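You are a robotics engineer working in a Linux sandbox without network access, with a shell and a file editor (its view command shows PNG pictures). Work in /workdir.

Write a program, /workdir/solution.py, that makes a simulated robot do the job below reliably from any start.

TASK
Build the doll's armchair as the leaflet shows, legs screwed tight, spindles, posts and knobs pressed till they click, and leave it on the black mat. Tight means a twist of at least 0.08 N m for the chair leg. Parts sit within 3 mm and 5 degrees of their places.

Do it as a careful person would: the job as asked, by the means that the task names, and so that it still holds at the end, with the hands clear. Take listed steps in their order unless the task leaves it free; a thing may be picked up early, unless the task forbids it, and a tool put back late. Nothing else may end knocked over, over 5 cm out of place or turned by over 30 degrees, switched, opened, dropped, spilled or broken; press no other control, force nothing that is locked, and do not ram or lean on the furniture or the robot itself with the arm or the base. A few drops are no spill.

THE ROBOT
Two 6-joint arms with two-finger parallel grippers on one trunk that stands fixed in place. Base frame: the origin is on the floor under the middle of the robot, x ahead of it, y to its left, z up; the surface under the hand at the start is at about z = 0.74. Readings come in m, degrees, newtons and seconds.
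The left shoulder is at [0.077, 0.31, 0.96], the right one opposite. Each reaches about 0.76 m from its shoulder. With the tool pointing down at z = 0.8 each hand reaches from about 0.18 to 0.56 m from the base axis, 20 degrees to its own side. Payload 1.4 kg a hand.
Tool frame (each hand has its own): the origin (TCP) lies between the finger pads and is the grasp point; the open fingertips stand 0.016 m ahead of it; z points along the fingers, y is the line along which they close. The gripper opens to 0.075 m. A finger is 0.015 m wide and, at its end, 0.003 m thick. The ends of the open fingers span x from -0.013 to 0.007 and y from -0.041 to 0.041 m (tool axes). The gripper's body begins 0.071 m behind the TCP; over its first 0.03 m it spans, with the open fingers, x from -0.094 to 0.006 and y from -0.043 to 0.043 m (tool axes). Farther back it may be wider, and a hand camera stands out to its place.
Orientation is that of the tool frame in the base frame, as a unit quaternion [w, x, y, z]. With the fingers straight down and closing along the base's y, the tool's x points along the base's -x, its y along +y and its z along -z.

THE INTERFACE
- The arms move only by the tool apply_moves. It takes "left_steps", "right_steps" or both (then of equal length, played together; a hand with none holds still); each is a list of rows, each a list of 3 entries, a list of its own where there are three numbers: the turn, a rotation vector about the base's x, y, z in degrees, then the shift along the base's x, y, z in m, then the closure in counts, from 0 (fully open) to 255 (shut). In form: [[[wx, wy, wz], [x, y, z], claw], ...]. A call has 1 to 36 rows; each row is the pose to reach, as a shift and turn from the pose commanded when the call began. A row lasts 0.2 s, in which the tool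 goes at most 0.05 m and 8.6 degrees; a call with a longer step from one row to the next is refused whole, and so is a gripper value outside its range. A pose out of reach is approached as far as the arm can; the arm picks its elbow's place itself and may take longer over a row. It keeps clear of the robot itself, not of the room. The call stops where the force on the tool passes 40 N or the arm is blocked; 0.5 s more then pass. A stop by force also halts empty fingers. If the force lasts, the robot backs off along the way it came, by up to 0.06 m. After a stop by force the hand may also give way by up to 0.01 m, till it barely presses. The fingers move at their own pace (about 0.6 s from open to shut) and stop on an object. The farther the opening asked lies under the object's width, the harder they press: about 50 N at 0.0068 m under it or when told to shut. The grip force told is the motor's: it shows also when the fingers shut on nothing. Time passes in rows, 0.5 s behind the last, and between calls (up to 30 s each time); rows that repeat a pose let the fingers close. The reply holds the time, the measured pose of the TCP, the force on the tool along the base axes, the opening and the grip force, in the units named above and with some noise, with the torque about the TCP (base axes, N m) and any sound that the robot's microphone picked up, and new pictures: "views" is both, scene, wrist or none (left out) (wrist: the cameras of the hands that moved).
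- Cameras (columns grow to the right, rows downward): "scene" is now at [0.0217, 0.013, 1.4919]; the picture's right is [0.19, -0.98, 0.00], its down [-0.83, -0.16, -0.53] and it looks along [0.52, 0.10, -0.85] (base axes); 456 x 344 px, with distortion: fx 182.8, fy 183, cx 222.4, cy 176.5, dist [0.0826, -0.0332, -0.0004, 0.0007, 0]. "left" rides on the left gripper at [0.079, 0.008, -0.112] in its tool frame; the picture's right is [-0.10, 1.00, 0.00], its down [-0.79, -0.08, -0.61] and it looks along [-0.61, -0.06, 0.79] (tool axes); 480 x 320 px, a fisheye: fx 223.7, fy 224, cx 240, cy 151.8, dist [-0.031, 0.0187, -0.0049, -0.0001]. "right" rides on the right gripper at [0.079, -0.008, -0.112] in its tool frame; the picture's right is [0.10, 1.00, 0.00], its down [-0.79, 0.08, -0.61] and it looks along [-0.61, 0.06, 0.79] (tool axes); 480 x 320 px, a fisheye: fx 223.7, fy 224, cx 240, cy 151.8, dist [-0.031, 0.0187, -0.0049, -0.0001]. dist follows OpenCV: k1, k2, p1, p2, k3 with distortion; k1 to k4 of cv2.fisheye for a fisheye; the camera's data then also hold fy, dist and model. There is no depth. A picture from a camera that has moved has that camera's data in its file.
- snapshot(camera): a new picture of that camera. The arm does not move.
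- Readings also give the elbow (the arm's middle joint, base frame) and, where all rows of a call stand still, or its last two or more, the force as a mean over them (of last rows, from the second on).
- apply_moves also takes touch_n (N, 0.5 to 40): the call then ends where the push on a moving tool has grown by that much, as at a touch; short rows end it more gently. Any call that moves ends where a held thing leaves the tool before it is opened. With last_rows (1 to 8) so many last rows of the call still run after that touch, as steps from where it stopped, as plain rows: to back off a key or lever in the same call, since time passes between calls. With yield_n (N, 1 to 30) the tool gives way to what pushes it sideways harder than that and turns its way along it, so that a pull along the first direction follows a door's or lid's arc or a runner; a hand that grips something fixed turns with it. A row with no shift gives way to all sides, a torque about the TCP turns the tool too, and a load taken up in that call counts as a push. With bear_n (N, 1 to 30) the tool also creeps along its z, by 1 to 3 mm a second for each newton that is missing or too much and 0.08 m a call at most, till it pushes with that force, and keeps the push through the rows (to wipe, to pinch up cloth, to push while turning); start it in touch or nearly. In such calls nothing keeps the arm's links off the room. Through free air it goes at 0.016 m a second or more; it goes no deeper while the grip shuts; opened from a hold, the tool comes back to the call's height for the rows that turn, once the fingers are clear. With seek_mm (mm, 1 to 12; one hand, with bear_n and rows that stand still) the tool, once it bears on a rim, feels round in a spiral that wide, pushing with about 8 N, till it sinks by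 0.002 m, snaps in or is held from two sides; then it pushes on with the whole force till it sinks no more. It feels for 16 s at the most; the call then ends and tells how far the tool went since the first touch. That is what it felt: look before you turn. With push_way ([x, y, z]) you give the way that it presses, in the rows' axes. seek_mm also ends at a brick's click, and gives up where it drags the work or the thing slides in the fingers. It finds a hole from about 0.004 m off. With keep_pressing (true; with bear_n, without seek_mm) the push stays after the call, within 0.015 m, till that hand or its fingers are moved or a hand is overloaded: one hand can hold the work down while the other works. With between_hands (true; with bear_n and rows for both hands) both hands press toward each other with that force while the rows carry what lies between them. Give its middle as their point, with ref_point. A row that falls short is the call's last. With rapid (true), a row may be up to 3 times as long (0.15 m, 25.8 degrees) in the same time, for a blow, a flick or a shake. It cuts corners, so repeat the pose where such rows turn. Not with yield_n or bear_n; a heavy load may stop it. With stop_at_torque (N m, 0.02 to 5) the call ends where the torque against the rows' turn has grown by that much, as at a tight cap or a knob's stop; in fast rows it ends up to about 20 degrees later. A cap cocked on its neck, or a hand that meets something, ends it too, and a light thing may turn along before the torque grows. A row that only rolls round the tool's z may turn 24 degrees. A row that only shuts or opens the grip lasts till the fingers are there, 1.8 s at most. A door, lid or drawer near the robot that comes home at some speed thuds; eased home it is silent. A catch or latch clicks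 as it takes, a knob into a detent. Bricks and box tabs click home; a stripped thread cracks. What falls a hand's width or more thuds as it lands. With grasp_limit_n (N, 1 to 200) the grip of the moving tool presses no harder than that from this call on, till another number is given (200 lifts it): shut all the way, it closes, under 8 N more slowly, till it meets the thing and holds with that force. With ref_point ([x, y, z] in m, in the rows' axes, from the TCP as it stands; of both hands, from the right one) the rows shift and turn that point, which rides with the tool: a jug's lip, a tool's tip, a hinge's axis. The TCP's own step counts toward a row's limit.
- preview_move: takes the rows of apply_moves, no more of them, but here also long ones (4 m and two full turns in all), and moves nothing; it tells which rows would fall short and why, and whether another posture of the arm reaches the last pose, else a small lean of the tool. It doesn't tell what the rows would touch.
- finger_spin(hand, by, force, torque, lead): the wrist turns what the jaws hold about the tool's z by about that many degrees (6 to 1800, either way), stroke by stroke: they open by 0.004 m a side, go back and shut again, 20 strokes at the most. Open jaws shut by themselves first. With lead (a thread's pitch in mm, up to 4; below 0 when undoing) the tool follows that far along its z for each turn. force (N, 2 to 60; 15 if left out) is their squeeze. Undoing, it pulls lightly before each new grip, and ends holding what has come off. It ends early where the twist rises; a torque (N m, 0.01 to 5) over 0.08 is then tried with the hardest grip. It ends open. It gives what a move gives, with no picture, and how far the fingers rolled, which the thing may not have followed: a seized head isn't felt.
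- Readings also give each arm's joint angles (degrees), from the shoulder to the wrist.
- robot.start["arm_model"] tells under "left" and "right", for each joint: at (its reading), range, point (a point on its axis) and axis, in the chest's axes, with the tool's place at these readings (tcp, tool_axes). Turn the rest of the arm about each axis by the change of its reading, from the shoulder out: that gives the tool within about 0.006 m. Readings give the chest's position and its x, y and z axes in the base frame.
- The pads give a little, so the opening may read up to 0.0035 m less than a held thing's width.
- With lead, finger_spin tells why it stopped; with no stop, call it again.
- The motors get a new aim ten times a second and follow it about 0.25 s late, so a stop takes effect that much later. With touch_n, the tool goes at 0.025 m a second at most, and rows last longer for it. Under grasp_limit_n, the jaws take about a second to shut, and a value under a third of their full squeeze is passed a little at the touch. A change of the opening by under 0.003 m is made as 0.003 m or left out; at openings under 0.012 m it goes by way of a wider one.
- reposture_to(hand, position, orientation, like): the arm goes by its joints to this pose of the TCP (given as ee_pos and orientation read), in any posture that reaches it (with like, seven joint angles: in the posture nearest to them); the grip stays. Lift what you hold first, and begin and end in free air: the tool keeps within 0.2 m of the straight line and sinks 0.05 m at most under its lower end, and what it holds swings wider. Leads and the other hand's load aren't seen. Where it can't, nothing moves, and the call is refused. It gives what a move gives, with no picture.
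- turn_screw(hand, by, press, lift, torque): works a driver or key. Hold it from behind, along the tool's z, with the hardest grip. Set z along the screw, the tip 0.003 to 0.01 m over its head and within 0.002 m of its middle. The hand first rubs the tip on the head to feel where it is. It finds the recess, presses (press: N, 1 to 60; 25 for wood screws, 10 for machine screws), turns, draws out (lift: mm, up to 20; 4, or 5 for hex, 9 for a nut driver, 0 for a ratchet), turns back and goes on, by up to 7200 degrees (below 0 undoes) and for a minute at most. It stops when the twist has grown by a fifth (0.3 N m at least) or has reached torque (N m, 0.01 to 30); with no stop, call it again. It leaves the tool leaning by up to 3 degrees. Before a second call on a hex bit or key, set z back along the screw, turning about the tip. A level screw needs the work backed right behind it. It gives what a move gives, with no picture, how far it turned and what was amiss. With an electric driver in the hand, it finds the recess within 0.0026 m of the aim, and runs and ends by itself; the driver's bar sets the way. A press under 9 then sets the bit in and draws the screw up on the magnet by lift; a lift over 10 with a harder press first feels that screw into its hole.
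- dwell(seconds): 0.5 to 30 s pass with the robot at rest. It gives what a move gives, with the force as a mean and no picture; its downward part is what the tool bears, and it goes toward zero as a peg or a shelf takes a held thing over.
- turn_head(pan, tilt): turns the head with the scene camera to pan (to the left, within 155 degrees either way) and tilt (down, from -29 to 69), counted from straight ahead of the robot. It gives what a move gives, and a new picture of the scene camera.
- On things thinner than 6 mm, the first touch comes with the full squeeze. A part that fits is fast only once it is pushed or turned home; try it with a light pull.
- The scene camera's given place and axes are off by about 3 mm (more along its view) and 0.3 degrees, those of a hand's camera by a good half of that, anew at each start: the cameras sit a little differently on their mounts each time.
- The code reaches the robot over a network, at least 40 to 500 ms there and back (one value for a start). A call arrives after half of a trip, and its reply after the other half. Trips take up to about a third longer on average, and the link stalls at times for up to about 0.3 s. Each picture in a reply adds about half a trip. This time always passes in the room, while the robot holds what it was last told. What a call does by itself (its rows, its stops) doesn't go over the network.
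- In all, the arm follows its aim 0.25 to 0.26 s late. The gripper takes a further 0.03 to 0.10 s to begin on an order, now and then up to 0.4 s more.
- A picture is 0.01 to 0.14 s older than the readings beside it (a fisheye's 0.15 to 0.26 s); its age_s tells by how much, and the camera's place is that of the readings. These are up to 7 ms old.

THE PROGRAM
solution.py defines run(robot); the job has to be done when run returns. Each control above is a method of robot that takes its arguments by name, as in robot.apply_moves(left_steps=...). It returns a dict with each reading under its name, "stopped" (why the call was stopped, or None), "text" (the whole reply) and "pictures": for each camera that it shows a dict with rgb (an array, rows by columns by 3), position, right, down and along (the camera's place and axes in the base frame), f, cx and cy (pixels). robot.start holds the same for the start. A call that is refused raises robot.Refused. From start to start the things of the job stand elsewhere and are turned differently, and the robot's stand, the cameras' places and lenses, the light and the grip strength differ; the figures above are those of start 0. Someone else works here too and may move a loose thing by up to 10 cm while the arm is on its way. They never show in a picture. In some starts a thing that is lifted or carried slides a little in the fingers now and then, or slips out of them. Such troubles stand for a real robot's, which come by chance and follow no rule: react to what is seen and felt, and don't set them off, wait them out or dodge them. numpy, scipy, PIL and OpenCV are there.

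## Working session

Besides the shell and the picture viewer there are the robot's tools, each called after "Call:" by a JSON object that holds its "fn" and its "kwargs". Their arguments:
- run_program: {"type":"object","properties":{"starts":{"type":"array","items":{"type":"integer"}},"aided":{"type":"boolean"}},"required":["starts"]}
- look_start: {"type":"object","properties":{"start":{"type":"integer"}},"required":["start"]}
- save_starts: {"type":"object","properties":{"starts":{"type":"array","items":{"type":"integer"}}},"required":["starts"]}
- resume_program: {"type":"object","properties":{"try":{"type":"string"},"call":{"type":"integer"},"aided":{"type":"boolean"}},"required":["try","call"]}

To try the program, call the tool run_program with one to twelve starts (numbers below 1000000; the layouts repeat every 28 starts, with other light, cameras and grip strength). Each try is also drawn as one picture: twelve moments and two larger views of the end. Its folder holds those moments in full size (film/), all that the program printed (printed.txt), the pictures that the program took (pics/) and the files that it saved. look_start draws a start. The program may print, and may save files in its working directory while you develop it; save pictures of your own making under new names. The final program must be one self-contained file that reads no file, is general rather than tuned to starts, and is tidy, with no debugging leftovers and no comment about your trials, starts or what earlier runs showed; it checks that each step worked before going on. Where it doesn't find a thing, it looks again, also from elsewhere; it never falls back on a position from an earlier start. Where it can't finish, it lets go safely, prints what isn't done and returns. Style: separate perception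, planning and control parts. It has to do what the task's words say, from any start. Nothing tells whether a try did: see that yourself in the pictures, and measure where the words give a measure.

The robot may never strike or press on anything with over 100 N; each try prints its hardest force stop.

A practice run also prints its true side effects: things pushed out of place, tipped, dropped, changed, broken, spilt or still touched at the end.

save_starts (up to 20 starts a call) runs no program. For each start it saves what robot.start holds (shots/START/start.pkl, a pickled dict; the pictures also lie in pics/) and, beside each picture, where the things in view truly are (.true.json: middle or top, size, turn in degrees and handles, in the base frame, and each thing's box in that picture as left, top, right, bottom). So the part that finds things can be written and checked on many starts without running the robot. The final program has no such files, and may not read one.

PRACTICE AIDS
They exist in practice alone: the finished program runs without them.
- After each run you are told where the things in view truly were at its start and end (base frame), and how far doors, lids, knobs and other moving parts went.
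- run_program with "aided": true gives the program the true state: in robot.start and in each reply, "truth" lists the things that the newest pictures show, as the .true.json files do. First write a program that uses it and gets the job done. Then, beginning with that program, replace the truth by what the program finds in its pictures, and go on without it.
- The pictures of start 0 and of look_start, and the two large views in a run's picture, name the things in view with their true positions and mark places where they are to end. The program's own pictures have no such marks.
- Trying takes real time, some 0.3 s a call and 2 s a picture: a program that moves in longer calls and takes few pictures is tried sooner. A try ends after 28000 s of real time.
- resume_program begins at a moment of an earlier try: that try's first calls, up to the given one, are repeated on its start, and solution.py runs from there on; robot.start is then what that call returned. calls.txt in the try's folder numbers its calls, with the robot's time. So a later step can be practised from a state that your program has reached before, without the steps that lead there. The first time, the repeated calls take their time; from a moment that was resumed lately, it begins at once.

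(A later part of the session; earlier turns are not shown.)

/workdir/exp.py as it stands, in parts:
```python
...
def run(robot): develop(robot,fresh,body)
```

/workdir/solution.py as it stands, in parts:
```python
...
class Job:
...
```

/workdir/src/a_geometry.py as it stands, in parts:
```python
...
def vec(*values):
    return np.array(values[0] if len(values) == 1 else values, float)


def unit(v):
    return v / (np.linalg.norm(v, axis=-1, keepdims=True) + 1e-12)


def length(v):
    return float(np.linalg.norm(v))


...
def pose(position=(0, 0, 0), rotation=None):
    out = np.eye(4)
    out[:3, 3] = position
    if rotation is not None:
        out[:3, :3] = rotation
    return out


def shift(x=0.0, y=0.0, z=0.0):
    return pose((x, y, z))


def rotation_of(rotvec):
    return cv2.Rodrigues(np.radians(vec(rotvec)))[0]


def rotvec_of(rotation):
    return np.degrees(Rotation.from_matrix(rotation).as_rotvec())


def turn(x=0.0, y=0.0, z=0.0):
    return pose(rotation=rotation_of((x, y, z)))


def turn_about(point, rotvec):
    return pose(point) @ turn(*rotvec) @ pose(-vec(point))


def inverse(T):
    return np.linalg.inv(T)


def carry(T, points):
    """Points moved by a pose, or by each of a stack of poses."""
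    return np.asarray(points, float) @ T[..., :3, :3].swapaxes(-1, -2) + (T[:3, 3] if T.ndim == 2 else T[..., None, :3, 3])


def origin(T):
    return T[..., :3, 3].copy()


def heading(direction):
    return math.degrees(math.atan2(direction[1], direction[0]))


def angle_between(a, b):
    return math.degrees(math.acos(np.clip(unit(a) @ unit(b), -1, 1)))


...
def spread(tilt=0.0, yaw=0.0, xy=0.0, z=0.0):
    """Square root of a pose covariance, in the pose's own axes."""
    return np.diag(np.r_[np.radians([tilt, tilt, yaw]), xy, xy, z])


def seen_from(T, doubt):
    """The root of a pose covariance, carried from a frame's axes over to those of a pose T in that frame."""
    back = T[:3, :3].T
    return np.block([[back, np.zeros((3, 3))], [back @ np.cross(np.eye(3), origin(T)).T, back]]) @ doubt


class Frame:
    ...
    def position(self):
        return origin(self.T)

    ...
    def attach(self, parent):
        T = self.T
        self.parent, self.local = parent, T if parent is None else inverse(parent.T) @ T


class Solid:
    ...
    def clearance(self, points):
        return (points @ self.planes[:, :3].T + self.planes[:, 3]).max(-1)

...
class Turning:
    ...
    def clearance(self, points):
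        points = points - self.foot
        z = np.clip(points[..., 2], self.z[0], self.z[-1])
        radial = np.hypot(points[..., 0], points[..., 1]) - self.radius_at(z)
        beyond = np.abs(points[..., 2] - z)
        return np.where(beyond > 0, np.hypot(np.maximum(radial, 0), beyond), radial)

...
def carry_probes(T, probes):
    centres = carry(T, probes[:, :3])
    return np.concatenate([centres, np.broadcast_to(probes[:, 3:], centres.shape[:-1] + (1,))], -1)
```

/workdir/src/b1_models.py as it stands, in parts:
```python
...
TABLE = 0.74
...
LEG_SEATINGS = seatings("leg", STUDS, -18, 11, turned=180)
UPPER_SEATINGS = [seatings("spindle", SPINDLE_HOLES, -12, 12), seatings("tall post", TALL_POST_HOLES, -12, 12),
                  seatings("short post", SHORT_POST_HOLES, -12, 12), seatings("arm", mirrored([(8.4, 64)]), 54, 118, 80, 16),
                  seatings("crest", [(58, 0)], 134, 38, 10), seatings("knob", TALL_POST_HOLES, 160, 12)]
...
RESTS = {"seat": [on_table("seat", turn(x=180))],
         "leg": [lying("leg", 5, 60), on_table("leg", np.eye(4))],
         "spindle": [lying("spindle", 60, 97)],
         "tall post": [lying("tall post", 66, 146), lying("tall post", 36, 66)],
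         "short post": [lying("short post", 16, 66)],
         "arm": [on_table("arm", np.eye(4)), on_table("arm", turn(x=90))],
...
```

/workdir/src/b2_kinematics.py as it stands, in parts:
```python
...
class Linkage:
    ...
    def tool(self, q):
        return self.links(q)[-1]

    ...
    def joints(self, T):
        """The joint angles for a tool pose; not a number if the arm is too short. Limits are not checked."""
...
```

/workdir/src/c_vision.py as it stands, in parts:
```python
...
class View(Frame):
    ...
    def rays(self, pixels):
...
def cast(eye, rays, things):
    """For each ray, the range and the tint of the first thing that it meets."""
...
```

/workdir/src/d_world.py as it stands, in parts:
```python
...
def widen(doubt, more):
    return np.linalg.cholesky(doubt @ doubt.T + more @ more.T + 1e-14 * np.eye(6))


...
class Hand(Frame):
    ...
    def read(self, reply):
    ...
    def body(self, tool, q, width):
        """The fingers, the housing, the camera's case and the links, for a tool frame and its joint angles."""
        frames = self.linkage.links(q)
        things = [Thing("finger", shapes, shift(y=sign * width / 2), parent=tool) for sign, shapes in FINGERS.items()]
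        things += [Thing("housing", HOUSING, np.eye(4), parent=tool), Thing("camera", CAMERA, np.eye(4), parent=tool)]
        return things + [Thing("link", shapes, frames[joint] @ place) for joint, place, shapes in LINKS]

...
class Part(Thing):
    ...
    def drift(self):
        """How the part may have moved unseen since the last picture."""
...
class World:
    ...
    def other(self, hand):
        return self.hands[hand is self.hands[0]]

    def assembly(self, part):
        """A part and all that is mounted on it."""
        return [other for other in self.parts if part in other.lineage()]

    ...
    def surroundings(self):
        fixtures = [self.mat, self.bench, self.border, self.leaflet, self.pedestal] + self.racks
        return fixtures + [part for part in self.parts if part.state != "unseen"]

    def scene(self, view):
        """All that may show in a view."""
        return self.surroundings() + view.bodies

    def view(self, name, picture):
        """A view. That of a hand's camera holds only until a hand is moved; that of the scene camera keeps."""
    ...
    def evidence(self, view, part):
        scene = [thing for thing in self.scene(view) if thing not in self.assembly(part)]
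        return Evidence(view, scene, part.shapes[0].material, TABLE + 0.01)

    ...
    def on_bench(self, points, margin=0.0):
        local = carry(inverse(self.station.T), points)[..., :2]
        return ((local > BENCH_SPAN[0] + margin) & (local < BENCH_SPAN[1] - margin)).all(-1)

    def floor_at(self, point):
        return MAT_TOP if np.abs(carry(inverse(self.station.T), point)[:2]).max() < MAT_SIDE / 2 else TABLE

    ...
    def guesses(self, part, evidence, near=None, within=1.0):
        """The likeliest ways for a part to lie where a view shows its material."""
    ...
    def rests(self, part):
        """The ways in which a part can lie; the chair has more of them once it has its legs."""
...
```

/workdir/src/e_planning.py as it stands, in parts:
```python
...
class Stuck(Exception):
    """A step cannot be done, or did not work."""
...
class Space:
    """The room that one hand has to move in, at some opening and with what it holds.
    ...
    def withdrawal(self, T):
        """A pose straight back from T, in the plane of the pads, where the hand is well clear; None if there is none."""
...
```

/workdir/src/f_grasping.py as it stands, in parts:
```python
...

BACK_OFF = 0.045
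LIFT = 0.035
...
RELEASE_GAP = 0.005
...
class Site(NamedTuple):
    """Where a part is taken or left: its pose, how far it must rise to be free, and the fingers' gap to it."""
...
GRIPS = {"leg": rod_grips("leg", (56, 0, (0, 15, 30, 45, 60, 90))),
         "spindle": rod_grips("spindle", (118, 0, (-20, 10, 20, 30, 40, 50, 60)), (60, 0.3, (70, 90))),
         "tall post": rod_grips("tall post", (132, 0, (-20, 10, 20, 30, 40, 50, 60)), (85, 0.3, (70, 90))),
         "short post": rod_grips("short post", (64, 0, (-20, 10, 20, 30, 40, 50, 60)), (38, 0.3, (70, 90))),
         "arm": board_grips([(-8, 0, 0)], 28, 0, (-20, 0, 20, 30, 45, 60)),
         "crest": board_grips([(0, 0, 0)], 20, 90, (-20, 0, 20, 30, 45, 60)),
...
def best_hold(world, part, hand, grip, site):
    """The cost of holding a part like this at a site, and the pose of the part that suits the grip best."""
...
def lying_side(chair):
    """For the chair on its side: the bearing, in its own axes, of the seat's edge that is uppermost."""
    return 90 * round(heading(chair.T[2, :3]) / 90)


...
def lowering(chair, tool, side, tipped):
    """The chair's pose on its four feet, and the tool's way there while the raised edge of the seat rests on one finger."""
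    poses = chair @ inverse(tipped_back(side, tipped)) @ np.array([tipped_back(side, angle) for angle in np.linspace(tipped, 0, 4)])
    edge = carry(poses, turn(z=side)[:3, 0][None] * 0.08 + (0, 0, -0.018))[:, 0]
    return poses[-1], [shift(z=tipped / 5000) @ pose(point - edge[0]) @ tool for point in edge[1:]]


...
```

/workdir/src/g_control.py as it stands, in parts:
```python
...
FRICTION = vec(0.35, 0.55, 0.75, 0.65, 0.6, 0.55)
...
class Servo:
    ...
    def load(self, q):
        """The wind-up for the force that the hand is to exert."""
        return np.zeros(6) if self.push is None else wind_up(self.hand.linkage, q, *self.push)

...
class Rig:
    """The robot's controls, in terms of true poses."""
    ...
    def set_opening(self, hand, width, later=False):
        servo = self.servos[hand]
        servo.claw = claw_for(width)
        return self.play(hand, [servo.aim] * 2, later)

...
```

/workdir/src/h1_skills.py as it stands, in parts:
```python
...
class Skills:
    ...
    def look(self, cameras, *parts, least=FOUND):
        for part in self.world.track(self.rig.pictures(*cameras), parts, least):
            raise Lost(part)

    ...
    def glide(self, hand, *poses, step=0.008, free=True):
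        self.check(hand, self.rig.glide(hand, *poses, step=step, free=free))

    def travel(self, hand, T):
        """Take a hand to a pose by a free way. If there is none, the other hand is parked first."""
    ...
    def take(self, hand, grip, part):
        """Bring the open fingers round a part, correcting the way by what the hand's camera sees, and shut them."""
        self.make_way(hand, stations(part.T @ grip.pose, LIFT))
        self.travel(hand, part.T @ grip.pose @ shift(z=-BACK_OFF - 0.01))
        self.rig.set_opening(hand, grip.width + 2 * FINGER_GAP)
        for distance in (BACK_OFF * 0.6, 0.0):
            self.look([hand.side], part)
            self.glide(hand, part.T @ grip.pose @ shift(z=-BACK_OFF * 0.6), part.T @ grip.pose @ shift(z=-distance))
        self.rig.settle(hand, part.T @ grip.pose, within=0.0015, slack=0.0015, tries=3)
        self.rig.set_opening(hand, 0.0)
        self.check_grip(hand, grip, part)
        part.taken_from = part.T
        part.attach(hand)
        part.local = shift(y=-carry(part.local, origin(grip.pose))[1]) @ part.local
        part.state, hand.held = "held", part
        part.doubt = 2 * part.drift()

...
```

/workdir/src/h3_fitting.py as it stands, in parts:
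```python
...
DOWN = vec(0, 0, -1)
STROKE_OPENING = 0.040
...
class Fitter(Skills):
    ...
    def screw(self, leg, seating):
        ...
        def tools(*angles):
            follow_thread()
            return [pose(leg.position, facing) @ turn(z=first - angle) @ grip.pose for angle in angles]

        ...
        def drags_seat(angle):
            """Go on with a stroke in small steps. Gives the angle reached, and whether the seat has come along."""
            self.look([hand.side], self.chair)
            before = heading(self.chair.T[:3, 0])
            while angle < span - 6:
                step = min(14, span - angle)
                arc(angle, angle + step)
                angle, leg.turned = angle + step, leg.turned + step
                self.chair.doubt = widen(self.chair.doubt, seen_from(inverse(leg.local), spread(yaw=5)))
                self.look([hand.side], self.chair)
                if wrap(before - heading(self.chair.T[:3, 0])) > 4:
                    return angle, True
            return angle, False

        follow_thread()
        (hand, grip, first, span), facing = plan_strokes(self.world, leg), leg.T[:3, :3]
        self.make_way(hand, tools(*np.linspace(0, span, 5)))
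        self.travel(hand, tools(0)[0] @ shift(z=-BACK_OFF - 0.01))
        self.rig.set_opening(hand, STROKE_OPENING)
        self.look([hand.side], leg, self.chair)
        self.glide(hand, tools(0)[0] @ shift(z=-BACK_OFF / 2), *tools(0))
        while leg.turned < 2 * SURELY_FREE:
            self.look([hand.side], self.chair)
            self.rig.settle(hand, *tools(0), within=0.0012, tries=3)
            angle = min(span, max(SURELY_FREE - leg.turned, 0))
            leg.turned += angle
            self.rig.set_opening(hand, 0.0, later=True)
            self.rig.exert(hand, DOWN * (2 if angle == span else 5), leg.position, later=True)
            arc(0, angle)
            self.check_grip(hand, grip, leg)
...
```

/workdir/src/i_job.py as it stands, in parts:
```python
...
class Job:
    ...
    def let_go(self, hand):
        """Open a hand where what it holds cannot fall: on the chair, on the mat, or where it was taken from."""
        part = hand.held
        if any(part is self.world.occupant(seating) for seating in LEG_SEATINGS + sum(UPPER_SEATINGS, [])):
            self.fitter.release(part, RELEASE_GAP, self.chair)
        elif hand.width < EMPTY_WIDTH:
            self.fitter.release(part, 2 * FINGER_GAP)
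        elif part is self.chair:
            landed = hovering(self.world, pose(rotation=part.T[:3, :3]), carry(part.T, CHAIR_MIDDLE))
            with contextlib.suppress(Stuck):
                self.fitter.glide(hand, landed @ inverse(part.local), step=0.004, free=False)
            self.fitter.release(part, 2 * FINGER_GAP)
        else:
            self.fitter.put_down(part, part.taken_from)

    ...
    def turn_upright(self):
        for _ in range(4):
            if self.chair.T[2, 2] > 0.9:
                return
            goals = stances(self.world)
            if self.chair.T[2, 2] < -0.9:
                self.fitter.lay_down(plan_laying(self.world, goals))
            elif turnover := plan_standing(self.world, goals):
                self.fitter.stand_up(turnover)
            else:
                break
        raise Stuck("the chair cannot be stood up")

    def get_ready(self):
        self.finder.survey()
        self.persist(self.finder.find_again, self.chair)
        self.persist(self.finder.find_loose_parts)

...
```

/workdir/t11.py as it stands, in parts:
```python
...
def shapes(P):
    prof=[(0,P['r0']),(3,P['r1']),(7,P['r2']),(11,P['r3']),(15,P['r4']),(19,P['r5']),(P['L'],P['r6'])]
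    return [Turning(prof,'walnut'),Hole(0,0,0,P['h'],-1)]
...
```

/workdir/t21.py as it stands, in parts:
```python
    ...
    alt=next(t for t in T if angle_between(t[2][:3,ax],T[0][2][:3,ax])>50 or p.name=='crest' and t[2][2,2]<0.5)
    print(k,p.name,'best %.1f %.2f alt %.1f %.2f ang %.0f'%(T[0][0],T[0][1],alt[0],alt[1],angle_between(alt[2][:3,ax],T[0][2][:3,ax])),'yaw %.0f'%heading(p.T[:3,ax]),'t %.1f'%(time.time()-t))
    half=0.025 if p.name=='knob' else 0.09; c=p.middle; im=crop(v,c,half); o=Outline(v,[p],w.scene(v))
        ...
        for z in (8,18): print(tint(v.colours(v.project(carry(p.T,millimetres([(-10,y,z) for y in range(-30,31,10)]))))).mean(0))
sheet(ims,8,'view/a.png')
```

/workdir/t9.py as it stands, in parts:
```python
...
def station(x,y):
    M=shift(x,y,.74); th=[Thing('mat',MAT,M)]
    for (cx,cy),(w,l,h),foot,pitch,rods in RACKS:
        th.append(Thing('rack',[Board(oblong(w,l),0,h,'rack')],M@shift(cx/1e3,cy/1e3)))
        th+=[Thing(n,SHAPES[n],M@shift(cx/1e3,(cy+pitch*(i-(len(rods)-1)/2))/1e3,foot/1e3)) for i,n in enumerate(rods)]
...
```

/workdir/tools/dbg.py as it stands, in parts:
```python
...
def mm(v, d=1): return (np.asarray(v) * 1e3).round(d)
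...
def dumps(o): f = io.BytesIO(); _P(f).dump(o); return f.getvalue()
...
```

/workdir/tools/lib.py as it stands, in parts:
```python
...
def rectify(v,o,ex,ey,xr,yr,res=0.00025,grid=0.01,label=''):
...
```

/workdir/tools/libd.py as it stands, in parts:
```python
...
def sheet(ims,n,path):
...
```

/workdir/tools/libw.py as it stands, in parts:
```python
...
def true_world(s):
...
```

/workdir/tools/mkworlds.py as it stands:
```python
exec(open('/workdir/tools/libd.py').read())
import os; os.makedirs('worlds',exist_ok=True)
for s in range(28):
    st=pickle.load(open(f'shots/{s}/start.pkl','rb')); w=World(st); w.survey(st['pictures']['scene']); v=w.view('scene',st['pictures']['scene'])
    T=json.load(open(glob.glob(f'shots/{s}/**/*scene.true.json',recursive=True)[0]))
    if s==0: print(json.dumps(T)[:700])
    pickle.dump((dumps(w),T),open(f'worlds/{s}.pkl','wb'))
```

```bash
cd /workdir && cat tools/libd.py && python3 - <<'EOF'
import pickle,json,glob
st=pickle.load(open('/workdir/shots/3/start.pkl','rb')); print([k for k in st]); print({k:v for k,v in st['pictures']['left'].items() if k!='rgb'})
T=json.load(open(glob.glob('/workdir/shots/3/**/*scene.true.json',recursive=True)[0])); print(set(t['name'] for t in T['things'])); print([k for k in T])
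EOF
grep -h "heard\|stop" runs/011*/printed.txt | cut -c1-200 | sort | uniq -c | sort -rn | head; tail -3 runs/011_start17/printed.txt | cut -c1-200; ls runs/011_start17; ls runs/011_start17/look | wc -l
```

```text
exec(open('/workdir/tools/lib.py').read())
_src=open('/workdir/tools/dbg.py').read()
exec(_src[:_src.index('STANDARD =')]); exec(_src[_src.index('def overlay'):_src.index('def checkpoint')])
def look(path): return loads(open(path,'rb').read())
def oldlook(f):
    w,pics,subj=look(f)
    for p in w.parts:
        p.shapes=SHAPES[p.name]
        if not hasattr(p,'turned'): p.turned,p.tight=0,False
    for h in w.hands: h.things=h.body(h,h.q,h.width)
    return w,pics,subj
def crop(v,c,half=0.03,size=160):
    d=unit(c-v.position); ex=unit(np.cross(d,vec(0,0,1))); ey=np.cross(ex,d); g=np.linspace(-half,half,size)
    P=c+g[None,:,None]*ex-g[:,None,None]*ey
    im=cv2.remap(v.rgb,v.project(P).astype(np.float32),None,cv2.INTER_CUBIC)
    return np.ascontiguousarray((255*(np.clip(im[...,::-1],0,255)/255.)**0.7).astype(np.uint8))
def sheet(ims,n,path):
    ims=list(ims)+[0*ims[0]]*(-len(ims)%n); cv2.imwrite(path,np.vstack([np.hstack(ims[i:i+n]) for i in range(0,len(ims),n)]))
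['stopped', 'text', 'time_s', 'left_ee_pos', 'left_orientation', 'left_wrist_force', 'left_ft_torque', 'left_gripper_width', 'left_finger_force', 'left_joint angles', 'left_elbow', 'right_ee_pos', 'right_orientation', 'right_wrist_force', 'right_ft_torque', 'right_gripper_width', 'right_finger_force', 'right_joint angles', 'right_elbow', 'chest position', 'chest axes', 'head pan, tilt', 'pictures', 'arm_model']
{'position': array([0.2141, 0.4248, 1.0751]), 'right': array([0.0972, 0.9952, 0.0097]), 'down': array([ 0.7885, -0.0829,  0.6094]), 'along': array([ 0.6073, -0.0516, -0.7928]), 'f': 223.7, 'cx': 240.0, 'cy': 151.8, 'fy': 224.0, 'dist': array([-0.031 ,  0.0187, -0.0049, -0.0001]), 'model': 'fisheye', 'age_s': 0.227}
{'dark back spindle', 'tall back post', 'crest rail', 'short arm post', 'black mat', 'chair arm', 'chair seat', 'chair leg'}
['time_s', 'things']
[605 1224s w2268] chair r[170.   -58.56  -0.36] t[474.7 -48.6 742.4] -38.01333293327645
[605 1224s w2268] CHECKPOINT leg
[605 1224s w2268] END
calls.txt
ck
film
film.png
log.pkl
look
pics
printed.txt
solution.py
302
```

```bash
cd /workdir && cat > tools/mock.py <<'EOF'
"""Kinematic stand-in for the simulator: checks logic and planning only.  usage: mock.py start [vision] [fault=kind@n,...]"""
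exec(open('/workdir/tools/libw.py').read())
import copy, traceback
ALL=LEG_SEATINGS+sum(UPPER_SEATINGS,[])
class Mock:
    class Refused(Exception): pass
    def __init__(s,n,vision,faults=()):
        s.vision,s.faults,s.t,s.n,s.pics=vision,dict(faults),0.,0,0; s.rng=np.random.default_rng(n)
        s.start=pickle.load(open(f'/workdir/shots/{n%28}/start.pkl','rb')); w=s.w=true_world(n%28); s.takes=0; s.worst={}
        for p in w.parts[4:6]: s.scatter(p,w.station.position,0.3)
        s.cmd={h:h.linkage.tool(h.q) for h in w.hands}; s.claw={h:0 for h in w.hands}; s.leg={}; s.rig=None
        for h in w.hands: s.place(h,h.q,0.075)
        s.carried={}
    def scatter(s,p,near,within):
        w=s.w
        while True:
            c=near+s.rng.uniform(-within,within,3)
            if not w.on_bench(c,p.shapes[0].radius) or not 0.22<c[0]<0.56 or abs(c[1])>0.4: continue
            T=shift(c[0],c[1],w.floor_at(c))@turn(z=s.rng.uniform(0,360))@RESTS[p.name][0]
            if clearance(carry_probes(T[None],p.probes),[t for t in w.surroundings() if t not in (p,w.mat,w.bench,w.border)],0.05)[0]>0.025 and w.floor_at(c)==TABLE: break
        p.parent,p.local,p.state=None,T,'loose'
    def place(s,h,q,width):
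        h.q,h.width=q,width; h.local=h.linkage.tool(q); h.things=h.body(h,q,width)
    def reply(s,text=''):
        r=dict(stopped=None,text=text,time_s=s.t,pictures={})
        for h in s.w.hands:
            r.update({h.side+'_ee_pos':origin(h.T),h.side+'_orientation':np.roll(Rotation.from_matrix(h.T[:3,:3]).as_quat(),1),h.side+'_gripper_width':h.width,h.side+'_wrist_force':[0,0,0],h.side+'_ft_torque':[0,0,0]})
        return r
    def pinched(s,h):
        g=np.array([(x,y,z) for x in (-.005,0,.004) for z in (0,.006,.012) for y in np.arange(-h.width/2,h.width/2,0.0005)]); best=(0,None,0)
        for p in s.w.parts:
            if p.state=='unseen' or length(p.position-h.position)>0.25: continue
            y=g[p.clearance(carry(h.T,g))<0,1]
            if len(y)>2 and np.ptp(y)>best[0]: best=(np.ptp(y)+0.0002,p,(y.max()+y.min())/2)
        return best
    def seat_of(s,p):
        for x in ALL:
            o=carry(inverse(s.w.chair.T@x.pose),p.position)
            if x.name==p.name and length(o[:2])<0.005 and o[2]<x.mouths[0]: return x
    def drop(s,h):
        p,h.held=h.held,None; p.attach(None); x=s.seat_of(p); w=s.w
        if x: p.parent,p.local,p.state=w.chair,x.pose,'mounted'; return
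        p.state='loose'; best=None
        for rest in w.rests(p):
            a=angle_between(p.T[2,:3],rest[2,:3]) if not isinstance(p.shapes[0],Turning) else abs(p.T[2,2]-rest[2,2])
            if best is None or a<best[0]: best=(a,rest)
        k=2 if isinstance(p.shapes[0],Turning) and abs(best[1][2,2])<.9 else int(np.abs(best[1][2,:2]).argmin())
        yaw=heading(p.T[:3,k])-heading(best[1][:3,k]); m=p.middle
        p.local=shift(m[0],m[1],w.floor_at(m))@turn(z=yaw)@best[1]
    def apply_moves(s,**kw):
        text=''; stopped=None
        for h in s.w.hands:
            rows=kw.get(h.side+'_steps')
            if not rows: continue
            assert 1<=len(rows)<=36; base=s.cmd[h]; last=np.zeros(6); b=next(x for x in s.rig.world.hands if x.side==h.side); servo=s.rig.servos[b]
            for r,d,claw in rows:
                assert length(vec(r)-last[:3])<=8.6 and length(vec(d)-last[3:])<=0.05; last=np.r_[r,d]; s.t+=0.2
                s.cmd[h]=pose(origin(base)+d,rotation_of(r)@base[:3,:3]); aim=h.linkage.joints(s.cmd[h]); before=h.T
                if np.isnan(aim).any(): print('MOCK: unreachable aim'); continue
                if len(rows)>8 or r is rows[-1][0] or claw!=s.claw[h]:
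                    aim=aim-servo.load(h.q); s.place(h,np.clip(h.q,aim-FRICTION,aim+FRICTION),h.width)
                if h in s.leg:
                    leg=s.leg[h]; a=-rotvec_of(h.T[:3,:3]@before[:3,:3].T)[2]; over=max(leg.turned+a-1080,0); leg.turned+=a-over
                    s.w.chair.local=turn_about(leg.position,(0,0,-over))@s.w.chair.local
                if claw!=s.claw[h]:
                    s.claw[h]=claw; width=float(np.interp(claw,(0,100,190,255),(.075,.0461,.019,0)))
                    if claw==255:
                        width,p,y=s.pinched(h)
                        if p is not None and p.name=='leg' and p.state=='mounted':
                            if p.parent.T[2,2]<-.9 and abs(h.T[2,2])>.69 and servo_screwing(): s.leg[h]=p; p=None
                            else: p=s.w.chair
                        if p is not None:
                            p.attach(h); p.local=shift(y=-y)@p.local; p.state,h.held='held',p; s.takes+=1; s.carried[h]=0
                    else:
                        s.leg.pop(h,None)
                        if h.held: s.drop(h)
                    s.place(h,h.q,width)
            if h.held:
                s.carried[h]+=1; f=s.faults.get(s.takes)
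                if f=='slide' and s.carried[h]==3: h.held.local=turn(y=12)@shift(z=0.005)@h.held.local; print('MOCK: slide',h.held.name)
                if f=='slip' and s.carried[h]==3:
                    p=h.held; s.drop(h); s.place(h,h.q,0.0); stopped='slipped'; print('MOCK: slip',p.name)
                    if p is not s.w.chair: s.scatter(p,p.middle,0.15)
            if h.held and servo.push is not None and servo.push[0][2]<-10 and s.seat_of(h.held): text='heard: click'
            for name,things in (('hand',h.things[:4]),('load',s.w.assembly(h.held) if h.held else [])):
                own=s.w.assembly(h.held) if h.held else []
                obs=[t for t in s.w.surroundings()+s.w.other(h).things if t not in own and t is not s.leg.get(h) and (name=='hand' or t.name in('finger','housing','camera','link','leaflet'))]
                for t in things:
                    for o in obs:
                        c=clearance(carry_probes(t.T[None],t.probes),[o])[0]
                        if c<-0.0015: print(f'MOCK: touch {h.side} {t.name} - {o.name} {1000*c:.1f} at call {s.n}')
        s.t+=0.9; s.n+=1; r=s.reply(text); r['stopped']=stopped; return r
    def turn_head(s,**k): return s.reply()
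    def snapshot(s,camera):
        s.t+=0.7; s.n+=1; s.pics+=1; r=s.reply(); w=s.w; pic=dict(s.start['pictures'][camera])
        if s.faults.get(s.takes+1)=='move':
            h=w.hands[camera=='right']; near=[p for p in w.parts if p.state=='loose' and length(p.middle-h.position)<0.08]
            if near: s.scatter(near[0],near[0].middle,0.08); print('MOCK: moved',near[0].name); del s.faults[s.takes+1]
        v=w.view(camera,pic); T=v.T; pic.update(position=origin(T),right=T[:3,0],down=T[:3,1],along=T[:3,2])
        if s.vision:
            px=np.stack(np.meshgrid(*[np.arange(n) for n in v.size]),-1); rays=v.rays(px)
            rg,ti=cast(v.position,rays.reshape(-1,3),w.scene(v)); rg=rg.reshape(px.shape[:2]); ti=ti.reshape(px.shape[:2]+(3,))
            ti=np.where(np.isnan(ti),np.where(np.isfinite(rg)[...,None],(0.5,0.1,-0.25),(0.2,-0.15,0.02)),ti)+(-0.25,0.17,4.45/4)
            g=4*ti[...,2]-(ti[...,0]-ti[...,1])/3; rgb=np.exp(np.stack([g+ti[...,0],g,g-ti[...,1]],-1))
            P=rays*np.minimum(rg,3)[...,None]; nrm=unit(np.cross(np.roll(P,-1,0)-P,np.roll(P,-1,1)-P))
            rgb=rgb*(0.75+0.25*np.abs(nrm@unit(vec(.3,.2,1))))[...,None]-6
            pic['rgb']=np.clip(cv2.GaussianBlur(rgb.astype(np.float32),(0,0),0.7)+s.rng.normal(0,1.5,rgb.shape),0,255).astype(np.uint8)
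        r['pictures']={camera:pic}; return r
def servo_screwing(): return any(f.name=='screw' for f in traceback.extract_stack())
def blind(m):
    def twin(w,p):
        c=[t for t in m.w.parts if t.name==p.name]; return min(c,key=lambda t:length(t.middle-p.middle))
    def track(w,pictures,subjects=(),least=0):
        missing=[]
        for p in subjects:
            t=twin(w,p)
            if length(t.middle-p.middle)>0.015: missing.append(p); continue
            T=t.T
            if isinstance(p.shapes[0],Turning): T=T@turn(z=heading((inverse(T)@p.T)[:3,0]))
            p.local=T if p.parent is None else inverse(p.parent.T)@T
        return missing
    def candidates(w,p,view,near=None,within=1.):
        known=[x for x in w.parts if x is not p and x.name==p.name and x.state!='unseen']
        return [t.T for t in m.w.parts if t.name==p.name and t.state=='loose' and all(length(t.middle-k.middle)>0.012 for k in known) and (near is None or length(t.middle-near)<within)]
    def identify(w,p,view,guesses): p.parent,p.local,p.state=None,guesses[0],'loose'; p.doubt=p.drift(); return .9
    def survey(w,pic): w.head=m.w.head; w.station.local=m.w.station.local; w.leaflet.local=m.w.leaflet.local; return True
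    World.track,World.candidates,World.identify,World.survey=track,candidates,identify,survey
    World.calibrate=lambda *a:None; World.is_gone=lambda *a:False
    World.choose_pose=lambda w,p,*a: setattr(p,'local',inverse(p.parent.T)@twin(w,p).T)
def trace(cls,*names):
    for name in names:
        def f(self,*a,_f=getattr(cls,name),_n=name,**k):
            t=time.process_time(); r0=M.t
            try: return _f(self,*a,**k)
            finally: print(f'   {_n}',*[getattr(x,'name',None) or getattr(getattr(x,'hand',None),'side','') for x in a],f'cpu {time.process_time()-t:.0f} robot {M.t-r0:.0f}',flush=True)
        setattr(cls,name,f)
if __name__=='__main__':
    n=int(sys.argv[1]); faults=[(int(x.split('@')[1]),x.split('@')[0]) for x in sys.argv[2:] if '@' in x]
    M=Mock(n,'vision' in sys.argv,faults)
    if not M.vision: blind(M)
    _init=Rig.__init__
    def init(self,*a): _init(self,*a); M.rig=self
    Rig.__init__=init
    if 'trace' in sys.argv: trace(Job,'mount','get_ready'); trace(Fitter,'lay_down','stand_up','put_down'); trace(Finder,'find')
    run(M); print(f'start {n}: robot {M.t:.0f}s calls {M.n} pics {M.pics} cpu {time.process_time():.0f} takes {M.takes}', 'true mounted',sum(p.state=='mounted' for p in M.w.parts),'yaw %.0f'%heading(M.w.chair.T[:3,0]))
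EOF
export OMP_NUM_THREADS=1 OPENBLAS_NUM_THREADS=1; timeout 550 python3 tools/mock.py 3 trace 2>&1 | cut -c1-200 | tail -50
```

```text
                ~~^^^^^^^^^^^^^
  File "/workdir/src/i_job.py", line 94, in mount
    self.fitter.screw(part, seating)
    ~~~~~~~~~~~~~~~~~^^^^^^^^^^^^^^^
  File "/workdir/src/h3_fitting.py", line 154, in screw
    arc(0, angle)
    ~~~^^^^^^^^^^
  File "/workdir/src/h3_fitting.py", line 124, in arc
    self.glide(hand, *tools(*np.linspace(start, end, int(abs(end - start) / 10) + 2)[1:]), step=0.022, free=free)
    ~~~~~~~~~~^^^^^^^^^^^^^^^^^^^^^^^^^^^^^^^^^^^^^^^^^^^^^^^^^^^^^^^^^^^^^^^^^^^^^^^^^^^^^^^^^^^^^^^^^^^^^^^^^^^
  File "/workdir/src/h1_skills.py", line 42, in glide
    self.check(hand, self.rig.glide(hand, *poses, step=step, free=free))
                     ~~~~~~~~~~~~~~^^^^^^^^^^^^^^^^^^^^^^^^^^^^^^^^^^^^
  File "/workdir/src/g_control.py", line 152, in glide
    return self.sweep(hand, corners, step, free)
           ~~~~~~~~~~^^^^^^^^^^^^^^^^^^^^^^^^^^^
  File "/workdir/src/g_control.py", line 136, in sweep
    stopped = self.play(hand, servo.aims(path))
  File "/workdir/src/g_control.py", line 128, in play
    reply = self.call("apply_moves", **{hand.side + "_steps": servo.rows()})
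  File "/workdir/src/g_control.py", line 112, in call
    reply = getattr(self.robot, control)(**arguments)
  File "/workdir/tools/mock.py", line 63, in apply_moves
    leg=s.leg[h]; a=-rotvec_of(h.T[:3,:3]@before[:3,:3].T)[2]; over=max(leg.turned+a-1080,0); leg.turned+=a-over
                                                                        ^^^^^^^^^^
AttributeError: 'Part' object has no attribute 'turned'

During handling of the above exception, another exception occurred:

Traceback (most recent call last):
  File "/workdir/tools/mock.py", line 145, in <module>
    run(M); print(f'start {n}: robot {M.t:.0f}s calls {M.n} pics {M.pics} cpu {time.process_time():.0f} takes {M.takes}', 'true mounted',sum(p.state=='mounted' for p in M.w.parts),'yaw %.0f'%heading(M
    ~~~^^^
  File "/workdir/src/i_job.py", line 159, in run
    job.clear_away()
    ~~~~~~~~~~~~~~^^
  File "/workdir/src/i_job.py", line 135, in clear_away
    self.rig.exert(hand)
    ~~~~~~~~~~~~~~^^^^^^
  File "/workdir/src/g_control.py", line 184, in exert
    return self.play(hand, list(np.linspace(servo.aim, relaxed + servo.load(hand.q), rows + 1)[1:]), later)
           ~~~~~~~~~^^^^^^^^^^^^^^^^^^^^^^^^^^^^^^^^^^^^^^^^^^^^^^^^^^^^^^^^^^^^^^^^^^^^^^^^^^^^^^^^^^^^^^^
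  File "/workdir/src/g_control.py", line 128, in play
    reply = self.call("apply_moves", **{hand.side + "_steps": servo.rows()})
  File "/workdir/src/g_control.py", line 112, in call
    reply = getattr(self.robot, control)(**arguments)
  File "/workdir/tools/mock.py", line 63, in apply_moves
    leg=s.leg[h]; a=-rotvec_of(h.T[:3,:3]@before[:3,:3].T)[2]; over=max(leg.turned+a-1080,0); leg.turned+=a-over
                                                                        ^^^^^^^^^^
AttributeError: 'Part' object has no attribute 'turned'
```

```bash
cd /workdir && export OMP_NUM_THREADS=1 OPENBLAS_NUM_THREADS=1; python3 tools/mkworlds.py >/dev/null; (timeout 500 python3 tools/mock.py 3 trace > /tmp/m3.txt 2>&1 &  timeout 500 python3 tools/mock.py 17 trace > /tmp/m17.txt 2>&1; wait); cut -c1-160 /tmp/m3.txt | tail -50;  cut -c1-160 /tmp/m17.txt | grep -v "^   " | tail -20
```

```text
   find crest  cpu 0 robot 5
   find arm  cpu 0 robot 5
   find arm  cpu 0 robot 4
   find knob  cpu 0 robot 3
   find knob  cpu 0 robot 4
   get_ready cpu 2 robot 78
   mount leg cpu 4 robot 167
Trouble: the seat is not where it should be
   mount leg cpu 1 robot 22
Trouble: the seat is not where it should be
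   mount leg cpu 1 robot 21
Trouble: the seat is not where it should be
   mount leg cpu 1 robot 20
Trouble: the seat is not where it should be
   mount leg cpu 1 robot 20
Trouble: the seat is not where it should be
   mount leg cpu 1 robot 20
Trouble: the seat is not where it should be
Giving up: the seat is not where it should be
Not done: 4 x leg, 3 x spindle, 2 x tall post, 2 x short post, 2 x arm, 1 x crest, 2 x knob, standing the chair on the mat
start 3: robot 434s calls 199 pics 67 cpu 11 takes 1 true mounted 1 yaw -77
Trouble: the seat is not where it should be
Trouble: the seat is not where it should be
Trouble: the seat is not where it should be
Trouble: the seat is not where it should be
Trouble: the seat is not where it should be
Trouble: the seat is not where it should be
Giving up: the seat is not where it should be
Not done: 4 x leg, 3 x spindle, 2 x tall post, 2 x short post, 2 x arm, 1 x crest, 2 x knob, standing the chair on the mat
start 17: robot 408s calls 190 pics 71 cpu 11 takes 1 true mounted 1 yaw -81
```

```bash
cd /workdir && python3 - <<'EOF'
def sub(path, a, b):
    s=open(path).read(); assert s.count(a)==1, (path,a,s.count(a)); open(path,'w').write(s.replace(a,b))
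f='src/h3_fitting.py'
sub(f,'step = min(14, span - angle)','step = min(12, span - angle)')
sub(f,'''                self.chair.doubt = widen(self.chair.doubt, seen_from(inverse(leg.local), spread(yaw=5)))
''','''                self.chair.local = turn_about(leg.position, DOWN * step / 3) @ self.chair.local
                self.chair.doubt = widen(self.chair.doubt, seen_from(inverse(leg.local), spread(yaw=5)))
''')
EOF
export OMP_NUM_THREADS=1 OPENBLAS_NUM_THREADS=1; (timeout 500 python3 tools/mock.py 3 trace > /tmp/m3.txt 2>&1 &  timeout 500 python3 tools/mock.py 17 trace > /tmp/m17.txt 2>&1; wait); cut -c1-160 /tmp/m3.txt | tail -50;  cut -c1-160 /tmp/m17.txt | grep -v "^   " | tail -20
```

```text
   find crest  cpu 0 robot 5
   find arm  cpu 0 robot 5
   find arm  cpu 0 robot 4
   find knob  cpu 0 robot 3
   find knob  cpu 0 robot 4
   get_ready cpu 2 robot 78
   mount leg cpu 4 robot 174
   mount leg cpu 3 robot 182
   mount leg cpu 5 robot 174
   mount leg cpu 6 robot 175
MOCK: touch left finger - leg -2.2 at call 347
   lay_down left cpu 0 robot 46
   stand_up left cpu 1 robot 52
Trouble: the seat is not where it should be
   mount spindle cpu 1 robot 54
   mount spindle cpu 1 robot 45
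   mount spindle cpu 2 robot 52
   mount tall post cpu 1 robot 46
   mount tall post cpu 3 robot 43
   mount short post cpu 4 robot 54
   mount short post cpu 6 robot 55
   put_down arm  cpu 2 robot 18
   mount arm cpu 10 robot 101
   put_down arm  cpu 0 robot 15
   mount arm cpu 8 robot 92
   put_down crest  cpu 0 robot 23
   mount crest cpu 13 robot 89
   mount knob cpu 0 robot 0
Trouble: no way to take hold of the knob
   mount knob cpu 0 robot 0
Trouble: no way to take hold of the knob
   mount knob cpu 0 robot 0
Trouble: no way to take hold of the knob
   mount knob cpu 0 robot 0
Trouble: no way to take hold of the knob
   mount knob cpu 0 robot 0
Trouble: no way to take hold of the knob
   mount knob cpu 0 robot 0
Trouble: no way to take hold of the knob
Giving up: no way to take hold of the knob
Not done: 2 x knob, standing the chair on the mat
start 3: robot 1552s calls 697 pics 199 cpu 76 takes 19 true mounted 14 yaw -45
Trouble: the leg is not where it should be
Trouble: the seat is not where it should be
MOCK: touch left finger - leg -3.0 at call 210
MOCK: touch left finger - leg -1.6 at call 213
MOCK: touch left finger - leg -2.8 at call 214
MOCK: touch left finger - leg -2.9 at call 215
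MOCK: touch left finger - leg -3.0 at call 216
Trouble: no room to turn a leg
Trouble: no room to turn a leg
Trouble: no room to turn a leg
Trouble: no room to turn a leg
Giving up: no room to turn a leg
Not done: 3 x leg, 3 x spindle, 2 x tall post, 2 x short post, 2 x arm, 1 x crest, 2 x knob, standing the chair on the mat
start 17: robot 638s calls 229 pics 70 cpu 14 takes 4 true mounted 3 yaw -44
```

```bash
cd /workdir && cut -c1-160 /tmp/m17.txt | sed -n 6,22p; cat > t22.py <<'EOF'
import sys; sys.argv=['x','17']
src=open('tools/mock.py').read().replace("if __name__=='__main__':","if True:").replace("    run(M);","    pre(); run(M);")
def pre():
    _r=Job.recover
    def rec(self,t):
        traceback.print_tb(t.__traceback__,limit=-4); print([ (p.name,p.state,p.turned,p.position.round(3)) for p in M.w.parts if p.name=='leg'], [(p.state,p.turned,p.position.round(3)) for p in self.world.parts if p.name=='leg'],[h.width for h in M.w.hands]); os._exit(0)
    Job.recover=rec
exec(src)
EOF
python3 -u t22.py 2>&1 | cut -c1-600
```

```text
   get_ready cpu 2 robot 84
   mount leg cpu 3 robot 187
   mount leg cpu 3 robot 265
Trouble: the leg is not where it should be
   mount leg cpu 1 robot 30
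Trouble: the seat is not where it should be
MOCK: touch left finger - leg -3.0 at call 210
MOCK: touch left finger - leg -1.6 at call 213
MOCK: touch left finger - leg -2.8 at call 214
MOCK: touch left finger - leg -2.9 at call 215
MOCK: touch left finger - leg -3.0 at call 216
   mount leg cpu 1 robot 23
Trouble: no room to turn a leg
   mount leg cpu 0 robot 0
Trouble: no room to turn a leg
   mount leg cpu 0 robot 0
Trouble: no room to turn a leg
Trouble: the leg is not where it should be
  File "/workdir/src/i_job.py", line 22, in persist
    return step(*arguments)
  File "/workdir/src/i_job.py", line 94, in mount
    self.fitter.screw(part, seating)
    ~~~~~~~~~~~~~~~~~^^^^^^^^^^^^^^^
  File "/workdir/src/h3_fitting.py", line 156, in screw
    self.check_grip(hand, grip, leg)
    ~~~~~~~~~~~~~~~^^^^^^^^^^^^^^^^^
  File "/workdir/src/h1_skills.py", line 96, in check_grip
    raise Lost(part)
[('leg', 'mounted', np.float64(1080.0), array([ 0.467, -0.099,  0.742])), ('leg', 'mounted', np.float64(992.298957147262), array([ 0.555, -0.007,  0.741])), ('leg', 'racked', 0.0, array([0.586, 0.223, 0.746])), ('leg', 'racked', 0.0, array([0.586, 0.279, 0.746]))] [('mounted', np.float64(1092.0), array([ 0.538, -0.137,  0.76 ])), ('mounted', np.float64(1020.0), array([ 0.567, -0.012,  0.76 ])), ('racked', 0.0, array([0.586, 0.223, 0.746])), ('racked', 0.0, array([0.586, 0.279, 0.746]))] [np.float64(0.017700000000000014), 0.04007777777777778]
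```

```bash
cd /workdir && python3 - <<'EOF'
def sub(path, a, b):
    s=open(path).read(); assert s.count(a)==1, (path,a,s.count(a)); open(path,'w').write(s.replace(a,b))
m='tools/mock.py'
sub(m,"if p.parent.T[2,2]<-.9 and abs(h.T[2,2])>.69 and servo_screwing()","if servo_screwing()")
sub(m,"        p.local=shift(m[0],m[1],w.floor_at(m))@turn(z=yaw)@best[1]\n","""        if p is w.chair and best[1][2,2]>.9 and best[0]>4: p.local=lowering(p.T,h.T,lying_side(p),best[0])[0]; m=p.middle
        p.local=shift(m[0],m[1],w.floor_at(m))@turn(z=yaw)@best[1]
""")
EOF
python3 -u t22.py 2>&1 | cut -c1-600 | tail -22
```

```text
Trouble: the leg is not where it should be
  File "/workdir/src/i_job.py", line 22, in persist
    return step(*arguments)
  File "/workdir/src/i_job.py", line 94, in mount
    self.fitter.screw(part, seating)
    ~~~~~~~~~~~~~~~~~^^^^^^^^^^^^^^^
  File "/workdir/src/h3_fitting.py", line 156, in screw
    self.check_grip(hand, grip, leg)
    ~~~~~~~~~~~~~~~^^^^^^^^^^^^^^^^^
  File "/workdir/src/h1_skills.py", line 96, in check_grip
    raise Lost(part)
[('leg', 'mounted', np.float64(1080.0), array([ 0.538, -0.137,  0.76 ])), ('leg', 'mounted', np.float64(1023.1358756730648), array([ 0.567, -0.012,  0.76 ])), ('leg', 'racked', 0.0, array([0.586, 0.223, 0.746])), ('leg', 'racked', 0.0, array([0.586, 0.279, 0.746]))] [('mounted', np.float64(1092.0), array([ 0.538, -0.137,  0.76 ])), ('mounted', np.float64(1020.0), array([ 0.567, -0.012,  0.76 ])), ('racked', 0.0, array([0.586, 0.223, 0.746])), ('racked', 0.0, array([0.586, 0.279, 0.746]))] [np.float64(0.017700000000000014), 0.04007777777777778]
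```

```bash
cd /workdir && python3 - <<'EOF'
def sub(path, a, b):
    s=open(path).read(); assert s.count(a)==1, (path,a,s.count(a)); open(path,'w').write(s.replace(a,b))
m='tools/mock.py'
sub(m,"if len(rows)>8 or r is rows[-1][0] or claw!=s.claw[h]:","if (len(rows)>8 and claw==s.claw[h] and (s.leg.get(h) or length(vec(r))>1e-3) or r is rows[-1][0]):")
sub(m,"    run(M);","""    if 'dump' in sys.argv:
        _c=Job.clear_away
        def c(self): open(f'/tmp/mock{n}.pkl','wb').write(dumps(self.world)); _c(self)
        Job.clear_away=c
    run(M);""")
EOF
export OMP_NUM_THREADS=1 OPENBLAS_NUM_THREADS=1; (timeout 500 python3 tools/mock.py 3 trace dump > /tmp/m3.txt 2>&1 &  timeout 500 python3 tools/mock.py 17 trace dump > /tmp/m17.txt 2>&1; wait); cut -c1-160 /tmp/m3.txt | grep -v "^   " | uniq -c;  cut -c1-160 /tmp/m17.txt | tail -30
```

```text
      1 MOCK: touch left finger - leg -2.2 at call 348
      6 Trouble: no way to take hold of the knob
      1 Giving up: no way to take hold of the knob
      1 Not done: 2 x knob
      1 start 3: robot 1531s calls 695 pics 197 cpu 83 takes 19 true mounted 14 yaw -45
   find crest  cpu 0 robot 5
   find arm  cpu 0 robot 6
   find arm  cpu 0 robot 4
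   find knob  cpu 0 robot 4
   find knob  cpu 0 robot 8
   get_ready cpu 2 robot 84
   mount leg cpu 3 robot 186
   mount leg cpu 4 robot 288
   mount leg cpu 4 robot 175
   mount leg cpu 2 robot 49
Trouble: a pose is out of the left hand's reach
   mount leg cpu 0 robot 0
Trouble: a pose is out of the left hand's reach
   mount leg cpu 0 robot 0
Trouble: a pose is out of the left hand's reach
   mount leg cpu 0 robot 0
Trouble: a pose is out of the left hand's reach
   mount leg cpu 0 robot 0
Trouble: a pose is out of the left hand's reach
   mount leg cpu 0 robot 0
Trouble: a pose is out of the left hand's reach
Giving up: a pose is out of the left hand's reach
Not done: 1 x leg, 3 x spindle, 2 x tall post, 2 x short post, 2 x arm, 1 x crest, 2 x knob, standing the chair on the mat
start 17: robot 803s calls 303 pics 93 cpu 17 takes 4 true mounted 4 yaw -36
```

```bash
cd /workdir && python3 - <<'EOF'
def sub(path, a, b):
    s=open(path).read(); assert s.count(a)==1, (path,a,s.count(a)); open(path,'w').write(s.replace(a,b))
sub('src/f_grasping.py','BACK_OFF = 0.045','BACK_OFF = 0.048')
sub('src/h1_skills.py','shift(z=-BACK_OFF - 0.01))','shift(z=-BACK_OFF))')
f='src/h3_fitting.py'
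sub(f,'''        self.travel(hand, tools(0)[0] @ shift(z=-BACK_OFF - 0.01))
        self.rig.set_opening(hand, STROKE_OPENING)
        self.look([hand.side], leg, self.chair)
        self.glide(hand, tools(0)[0] @ shift(z=-BACK_OFF / 2), *tools(0))
''','''        self.rig.set_opening(hand, STROKE_OPENING, later=True)
        entry = Space(self.world, hand, STROKE_OPENING).withdrawal(*tools(span / 2))
        if entry is None:
            raise Stuck("no way to a leg")
        entry = inverse(*tools(span / 2)) @ entry
        self.travel(hand, tools(span / 2)[0] @ entry)
        self.look([hand.side], leg, self.chair)
        self.glide(hand, tools(span / 2)[0] @ entry, *tools(*np.linspace(span / 2, 0, 10)), step=0.014)
''')
EOF
cat > t23.py <<'EOF'
exec(open('tools/libd.py').read())
w=look(f'/tmp/mock{sys.argv[1]}.pkl')
print('chair',w.chair.position,heading(w.chair.T[:3,0]),'station',w.station.position)
for p in w.parts[4:6]:
    print(p.state,p.middle,heading(p.T[:3,2]))
    for h in w.hands: print('  src',h.side,[round(best_hold(w,p,h,g,Site(p.T,LIFT))[0],1) for g in GRIPS['knob']])
for x in UPPER_SEATINGS[-1]:
    print(origin(w.chair.T@x.pose))
    for h in w.hands: print('  tgt',h.side,[round(best_hold(w,p,h,g,Site(w.chair.T@x.pose,0.032,RELEASE_GAP))[0],1) for g in GRIPS['knob']])
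EOF
python3 t23.py 3 | sed 's/np.float64//g'
```

```text
chair [ 0.4283 -0.0037  0.861 ] -45.18207611874467 station [ 0.4285 -0.0143  0.74  ]
loose [0.2243 0.1265 0.7493] 140.84214857843833
  src left [inf, inf, inf, inf, inf, inf]
  src right [inf, inf, (inf), (inf), (inf), (inf)]
loose [0.4113 0.1497 0.7493] -105.49256556397556
  src left [inf, inf, (inf), (inf), (inf), (inf)]
  src right [inf, inf, inf, inf, inf, inf]
[0.5146 0.0002 1.021 ]
  tgt left [inf, (inf), (inf), (2.5), (1.4), inf]
  tgt right [inf, (1.2), (inf), (2.5), (1.8), inf]
[ 0.4238 -0.09    1.021 ]
  tgt left [inf, (inf), (inf), (2.5), (1.4), inf]
  tgt right [(1.1), (1.0), (1.0), (1.0), (1.1), inf]
```

```bash
cd /workdir && cat > t24.py <<'EOF'
exec(open('tools/libw.py').read())
out={}
for s in range(28):
    w=true_world(s); st=pickle.load(open(f'shots/{s}/start.pkl','rb')); v=w.view('scene',st['pictures']['scene']); p=w.parts[4]
    c=w.candidates(p,v); out[s]=[carry(T,p.shapes[0].centre) for T in c[:2]]
    print(s,'mat',w.station.position[:2].round(2),len(c),[tuple(mm(x-w.station.position,0)[:2].astype(int).tolist()) for x in out[s]])
pickle.dump(out,open('worlds/knobs.pkl','wb'))
EOF
python3 t24.py
```

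```text
0 mat [ 0.43 -0.02] 6 [(-79, 449), (169, -465)]
1 mat [0.38 0.14] 5 [(159, 351), (-174, -469)]
2 mat [0.38 0.09] 5 [(150, 122), (60, -470)]
3 mat [ 0.43 -0.01] 4 [(-133, -38), (30, 166)]
4 mat [ 0.43 -0.01] 4 [(-160, 193), (156, 122)]
5 mat [ 0.38 -0.02] 4 [(-111, 396), (17, 261)]
6 mat [0.43 0.09] 6 [(-4, -459), (-178, 135)]
7 mat [ 0.43 -0.01] 13 [(-223, -273), (-223, -306)]
8 mat [0.38 0.09] 4 [(-178, -461), (226, -467)]
9 mat [0.43 0.04] 7 [(-191, 14), (-133, 215)]
10 mat [0.39 0.04] 7 [(-128, -262), (-133, -127)]
11 mat [0.33 0.09] 4 [(-84, 218), (-42, 400)]
12 mat [0.43 0.14] 4 [(5, -468), (29, -468)]
13 mat [0.38 0.08] 7 [(454, -449), (55, -73)]
14 mat [0.43 0.09] 4 [(-5, 165), (-224, -294)]
15 mat [0.43 0.03] 4 [(-144, 164), (-52, -89)]
16 mat [ 0.43 -0.02] 6 [(204, 399), (-178, 394)]
17 mat [ 0.48 -0.06] 9 [(-69, 168), (-76, 10)]
18 mat [0.38 0.04] 4 [(-183, 46), (-185, 367)]
19 mat [0.33 0.08] 10 [(53, 255), (-124, -460)]
20 mat [ 0.43 -0.02] 7 [(70, 288), (-96, 405)]
21 mat [ 0.43 -0.02] 11 [(-154, -202), (-84, -232)]
22 mat [0.38 0.09] 3 [(69, -467), (-93, -260)]
23 mat [0.43 0.14] 3 [(-33, -250), (452, -207)]
24 mat [ 0.38 -0.02] 5 [(32, 120), (-53, 244)]
25 mat [0.33 0.14] 12 [(-15, 172), (413, -460)]
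26 mat [0.43 0.03] 8 [(21, 145), (48, 454)]
27 mat [ 0.43 -0.06] 4 [(-160, 303), (-223, 36)]
```

```bash
cd /workdir && cat > t25.py <<'EOF'
exec(open('tools/libw.py').read())
ims=[]
for s in map(int,sys.argv[1:]):
    w=true_world(s); st=pickle.load(open(f'shots/{s}/start.pkl','rb')); v=w.view('scene',st['pictures']['scene']); p=w.parts[4]
    res=0.0016; o=w.station.position
    im=rectify(v,o+(0,0,0.008),(0,-1,0),(1,0,0),(-.49,.49),(-.24,.26),res,1.0,str(s))
    g=w.guesses(p,w.evidence(v,p)); seen=[]
    for sc,T in g:
        c=carry(T,p.shapes[0].centre)
        if sc>0.3 and all(length(c-x)>0.018 for x in seen):
            seen.append(c); u=(int((-(c-o)[1]+.49)/res),int((.26-(c-o)[0])/res)); cv2.circle(im,u,13,(255,0,255)); cv2.putText(im,'%.2f'%sc,(u[0]-12,u[1]-15),0,0.35,(0,255,255))
    ims.append(im)
sheet(ims,2,'view/a.png')
EOF
python3 t25.py 0 2 7 8 12 22
```

```text
(no output)
```

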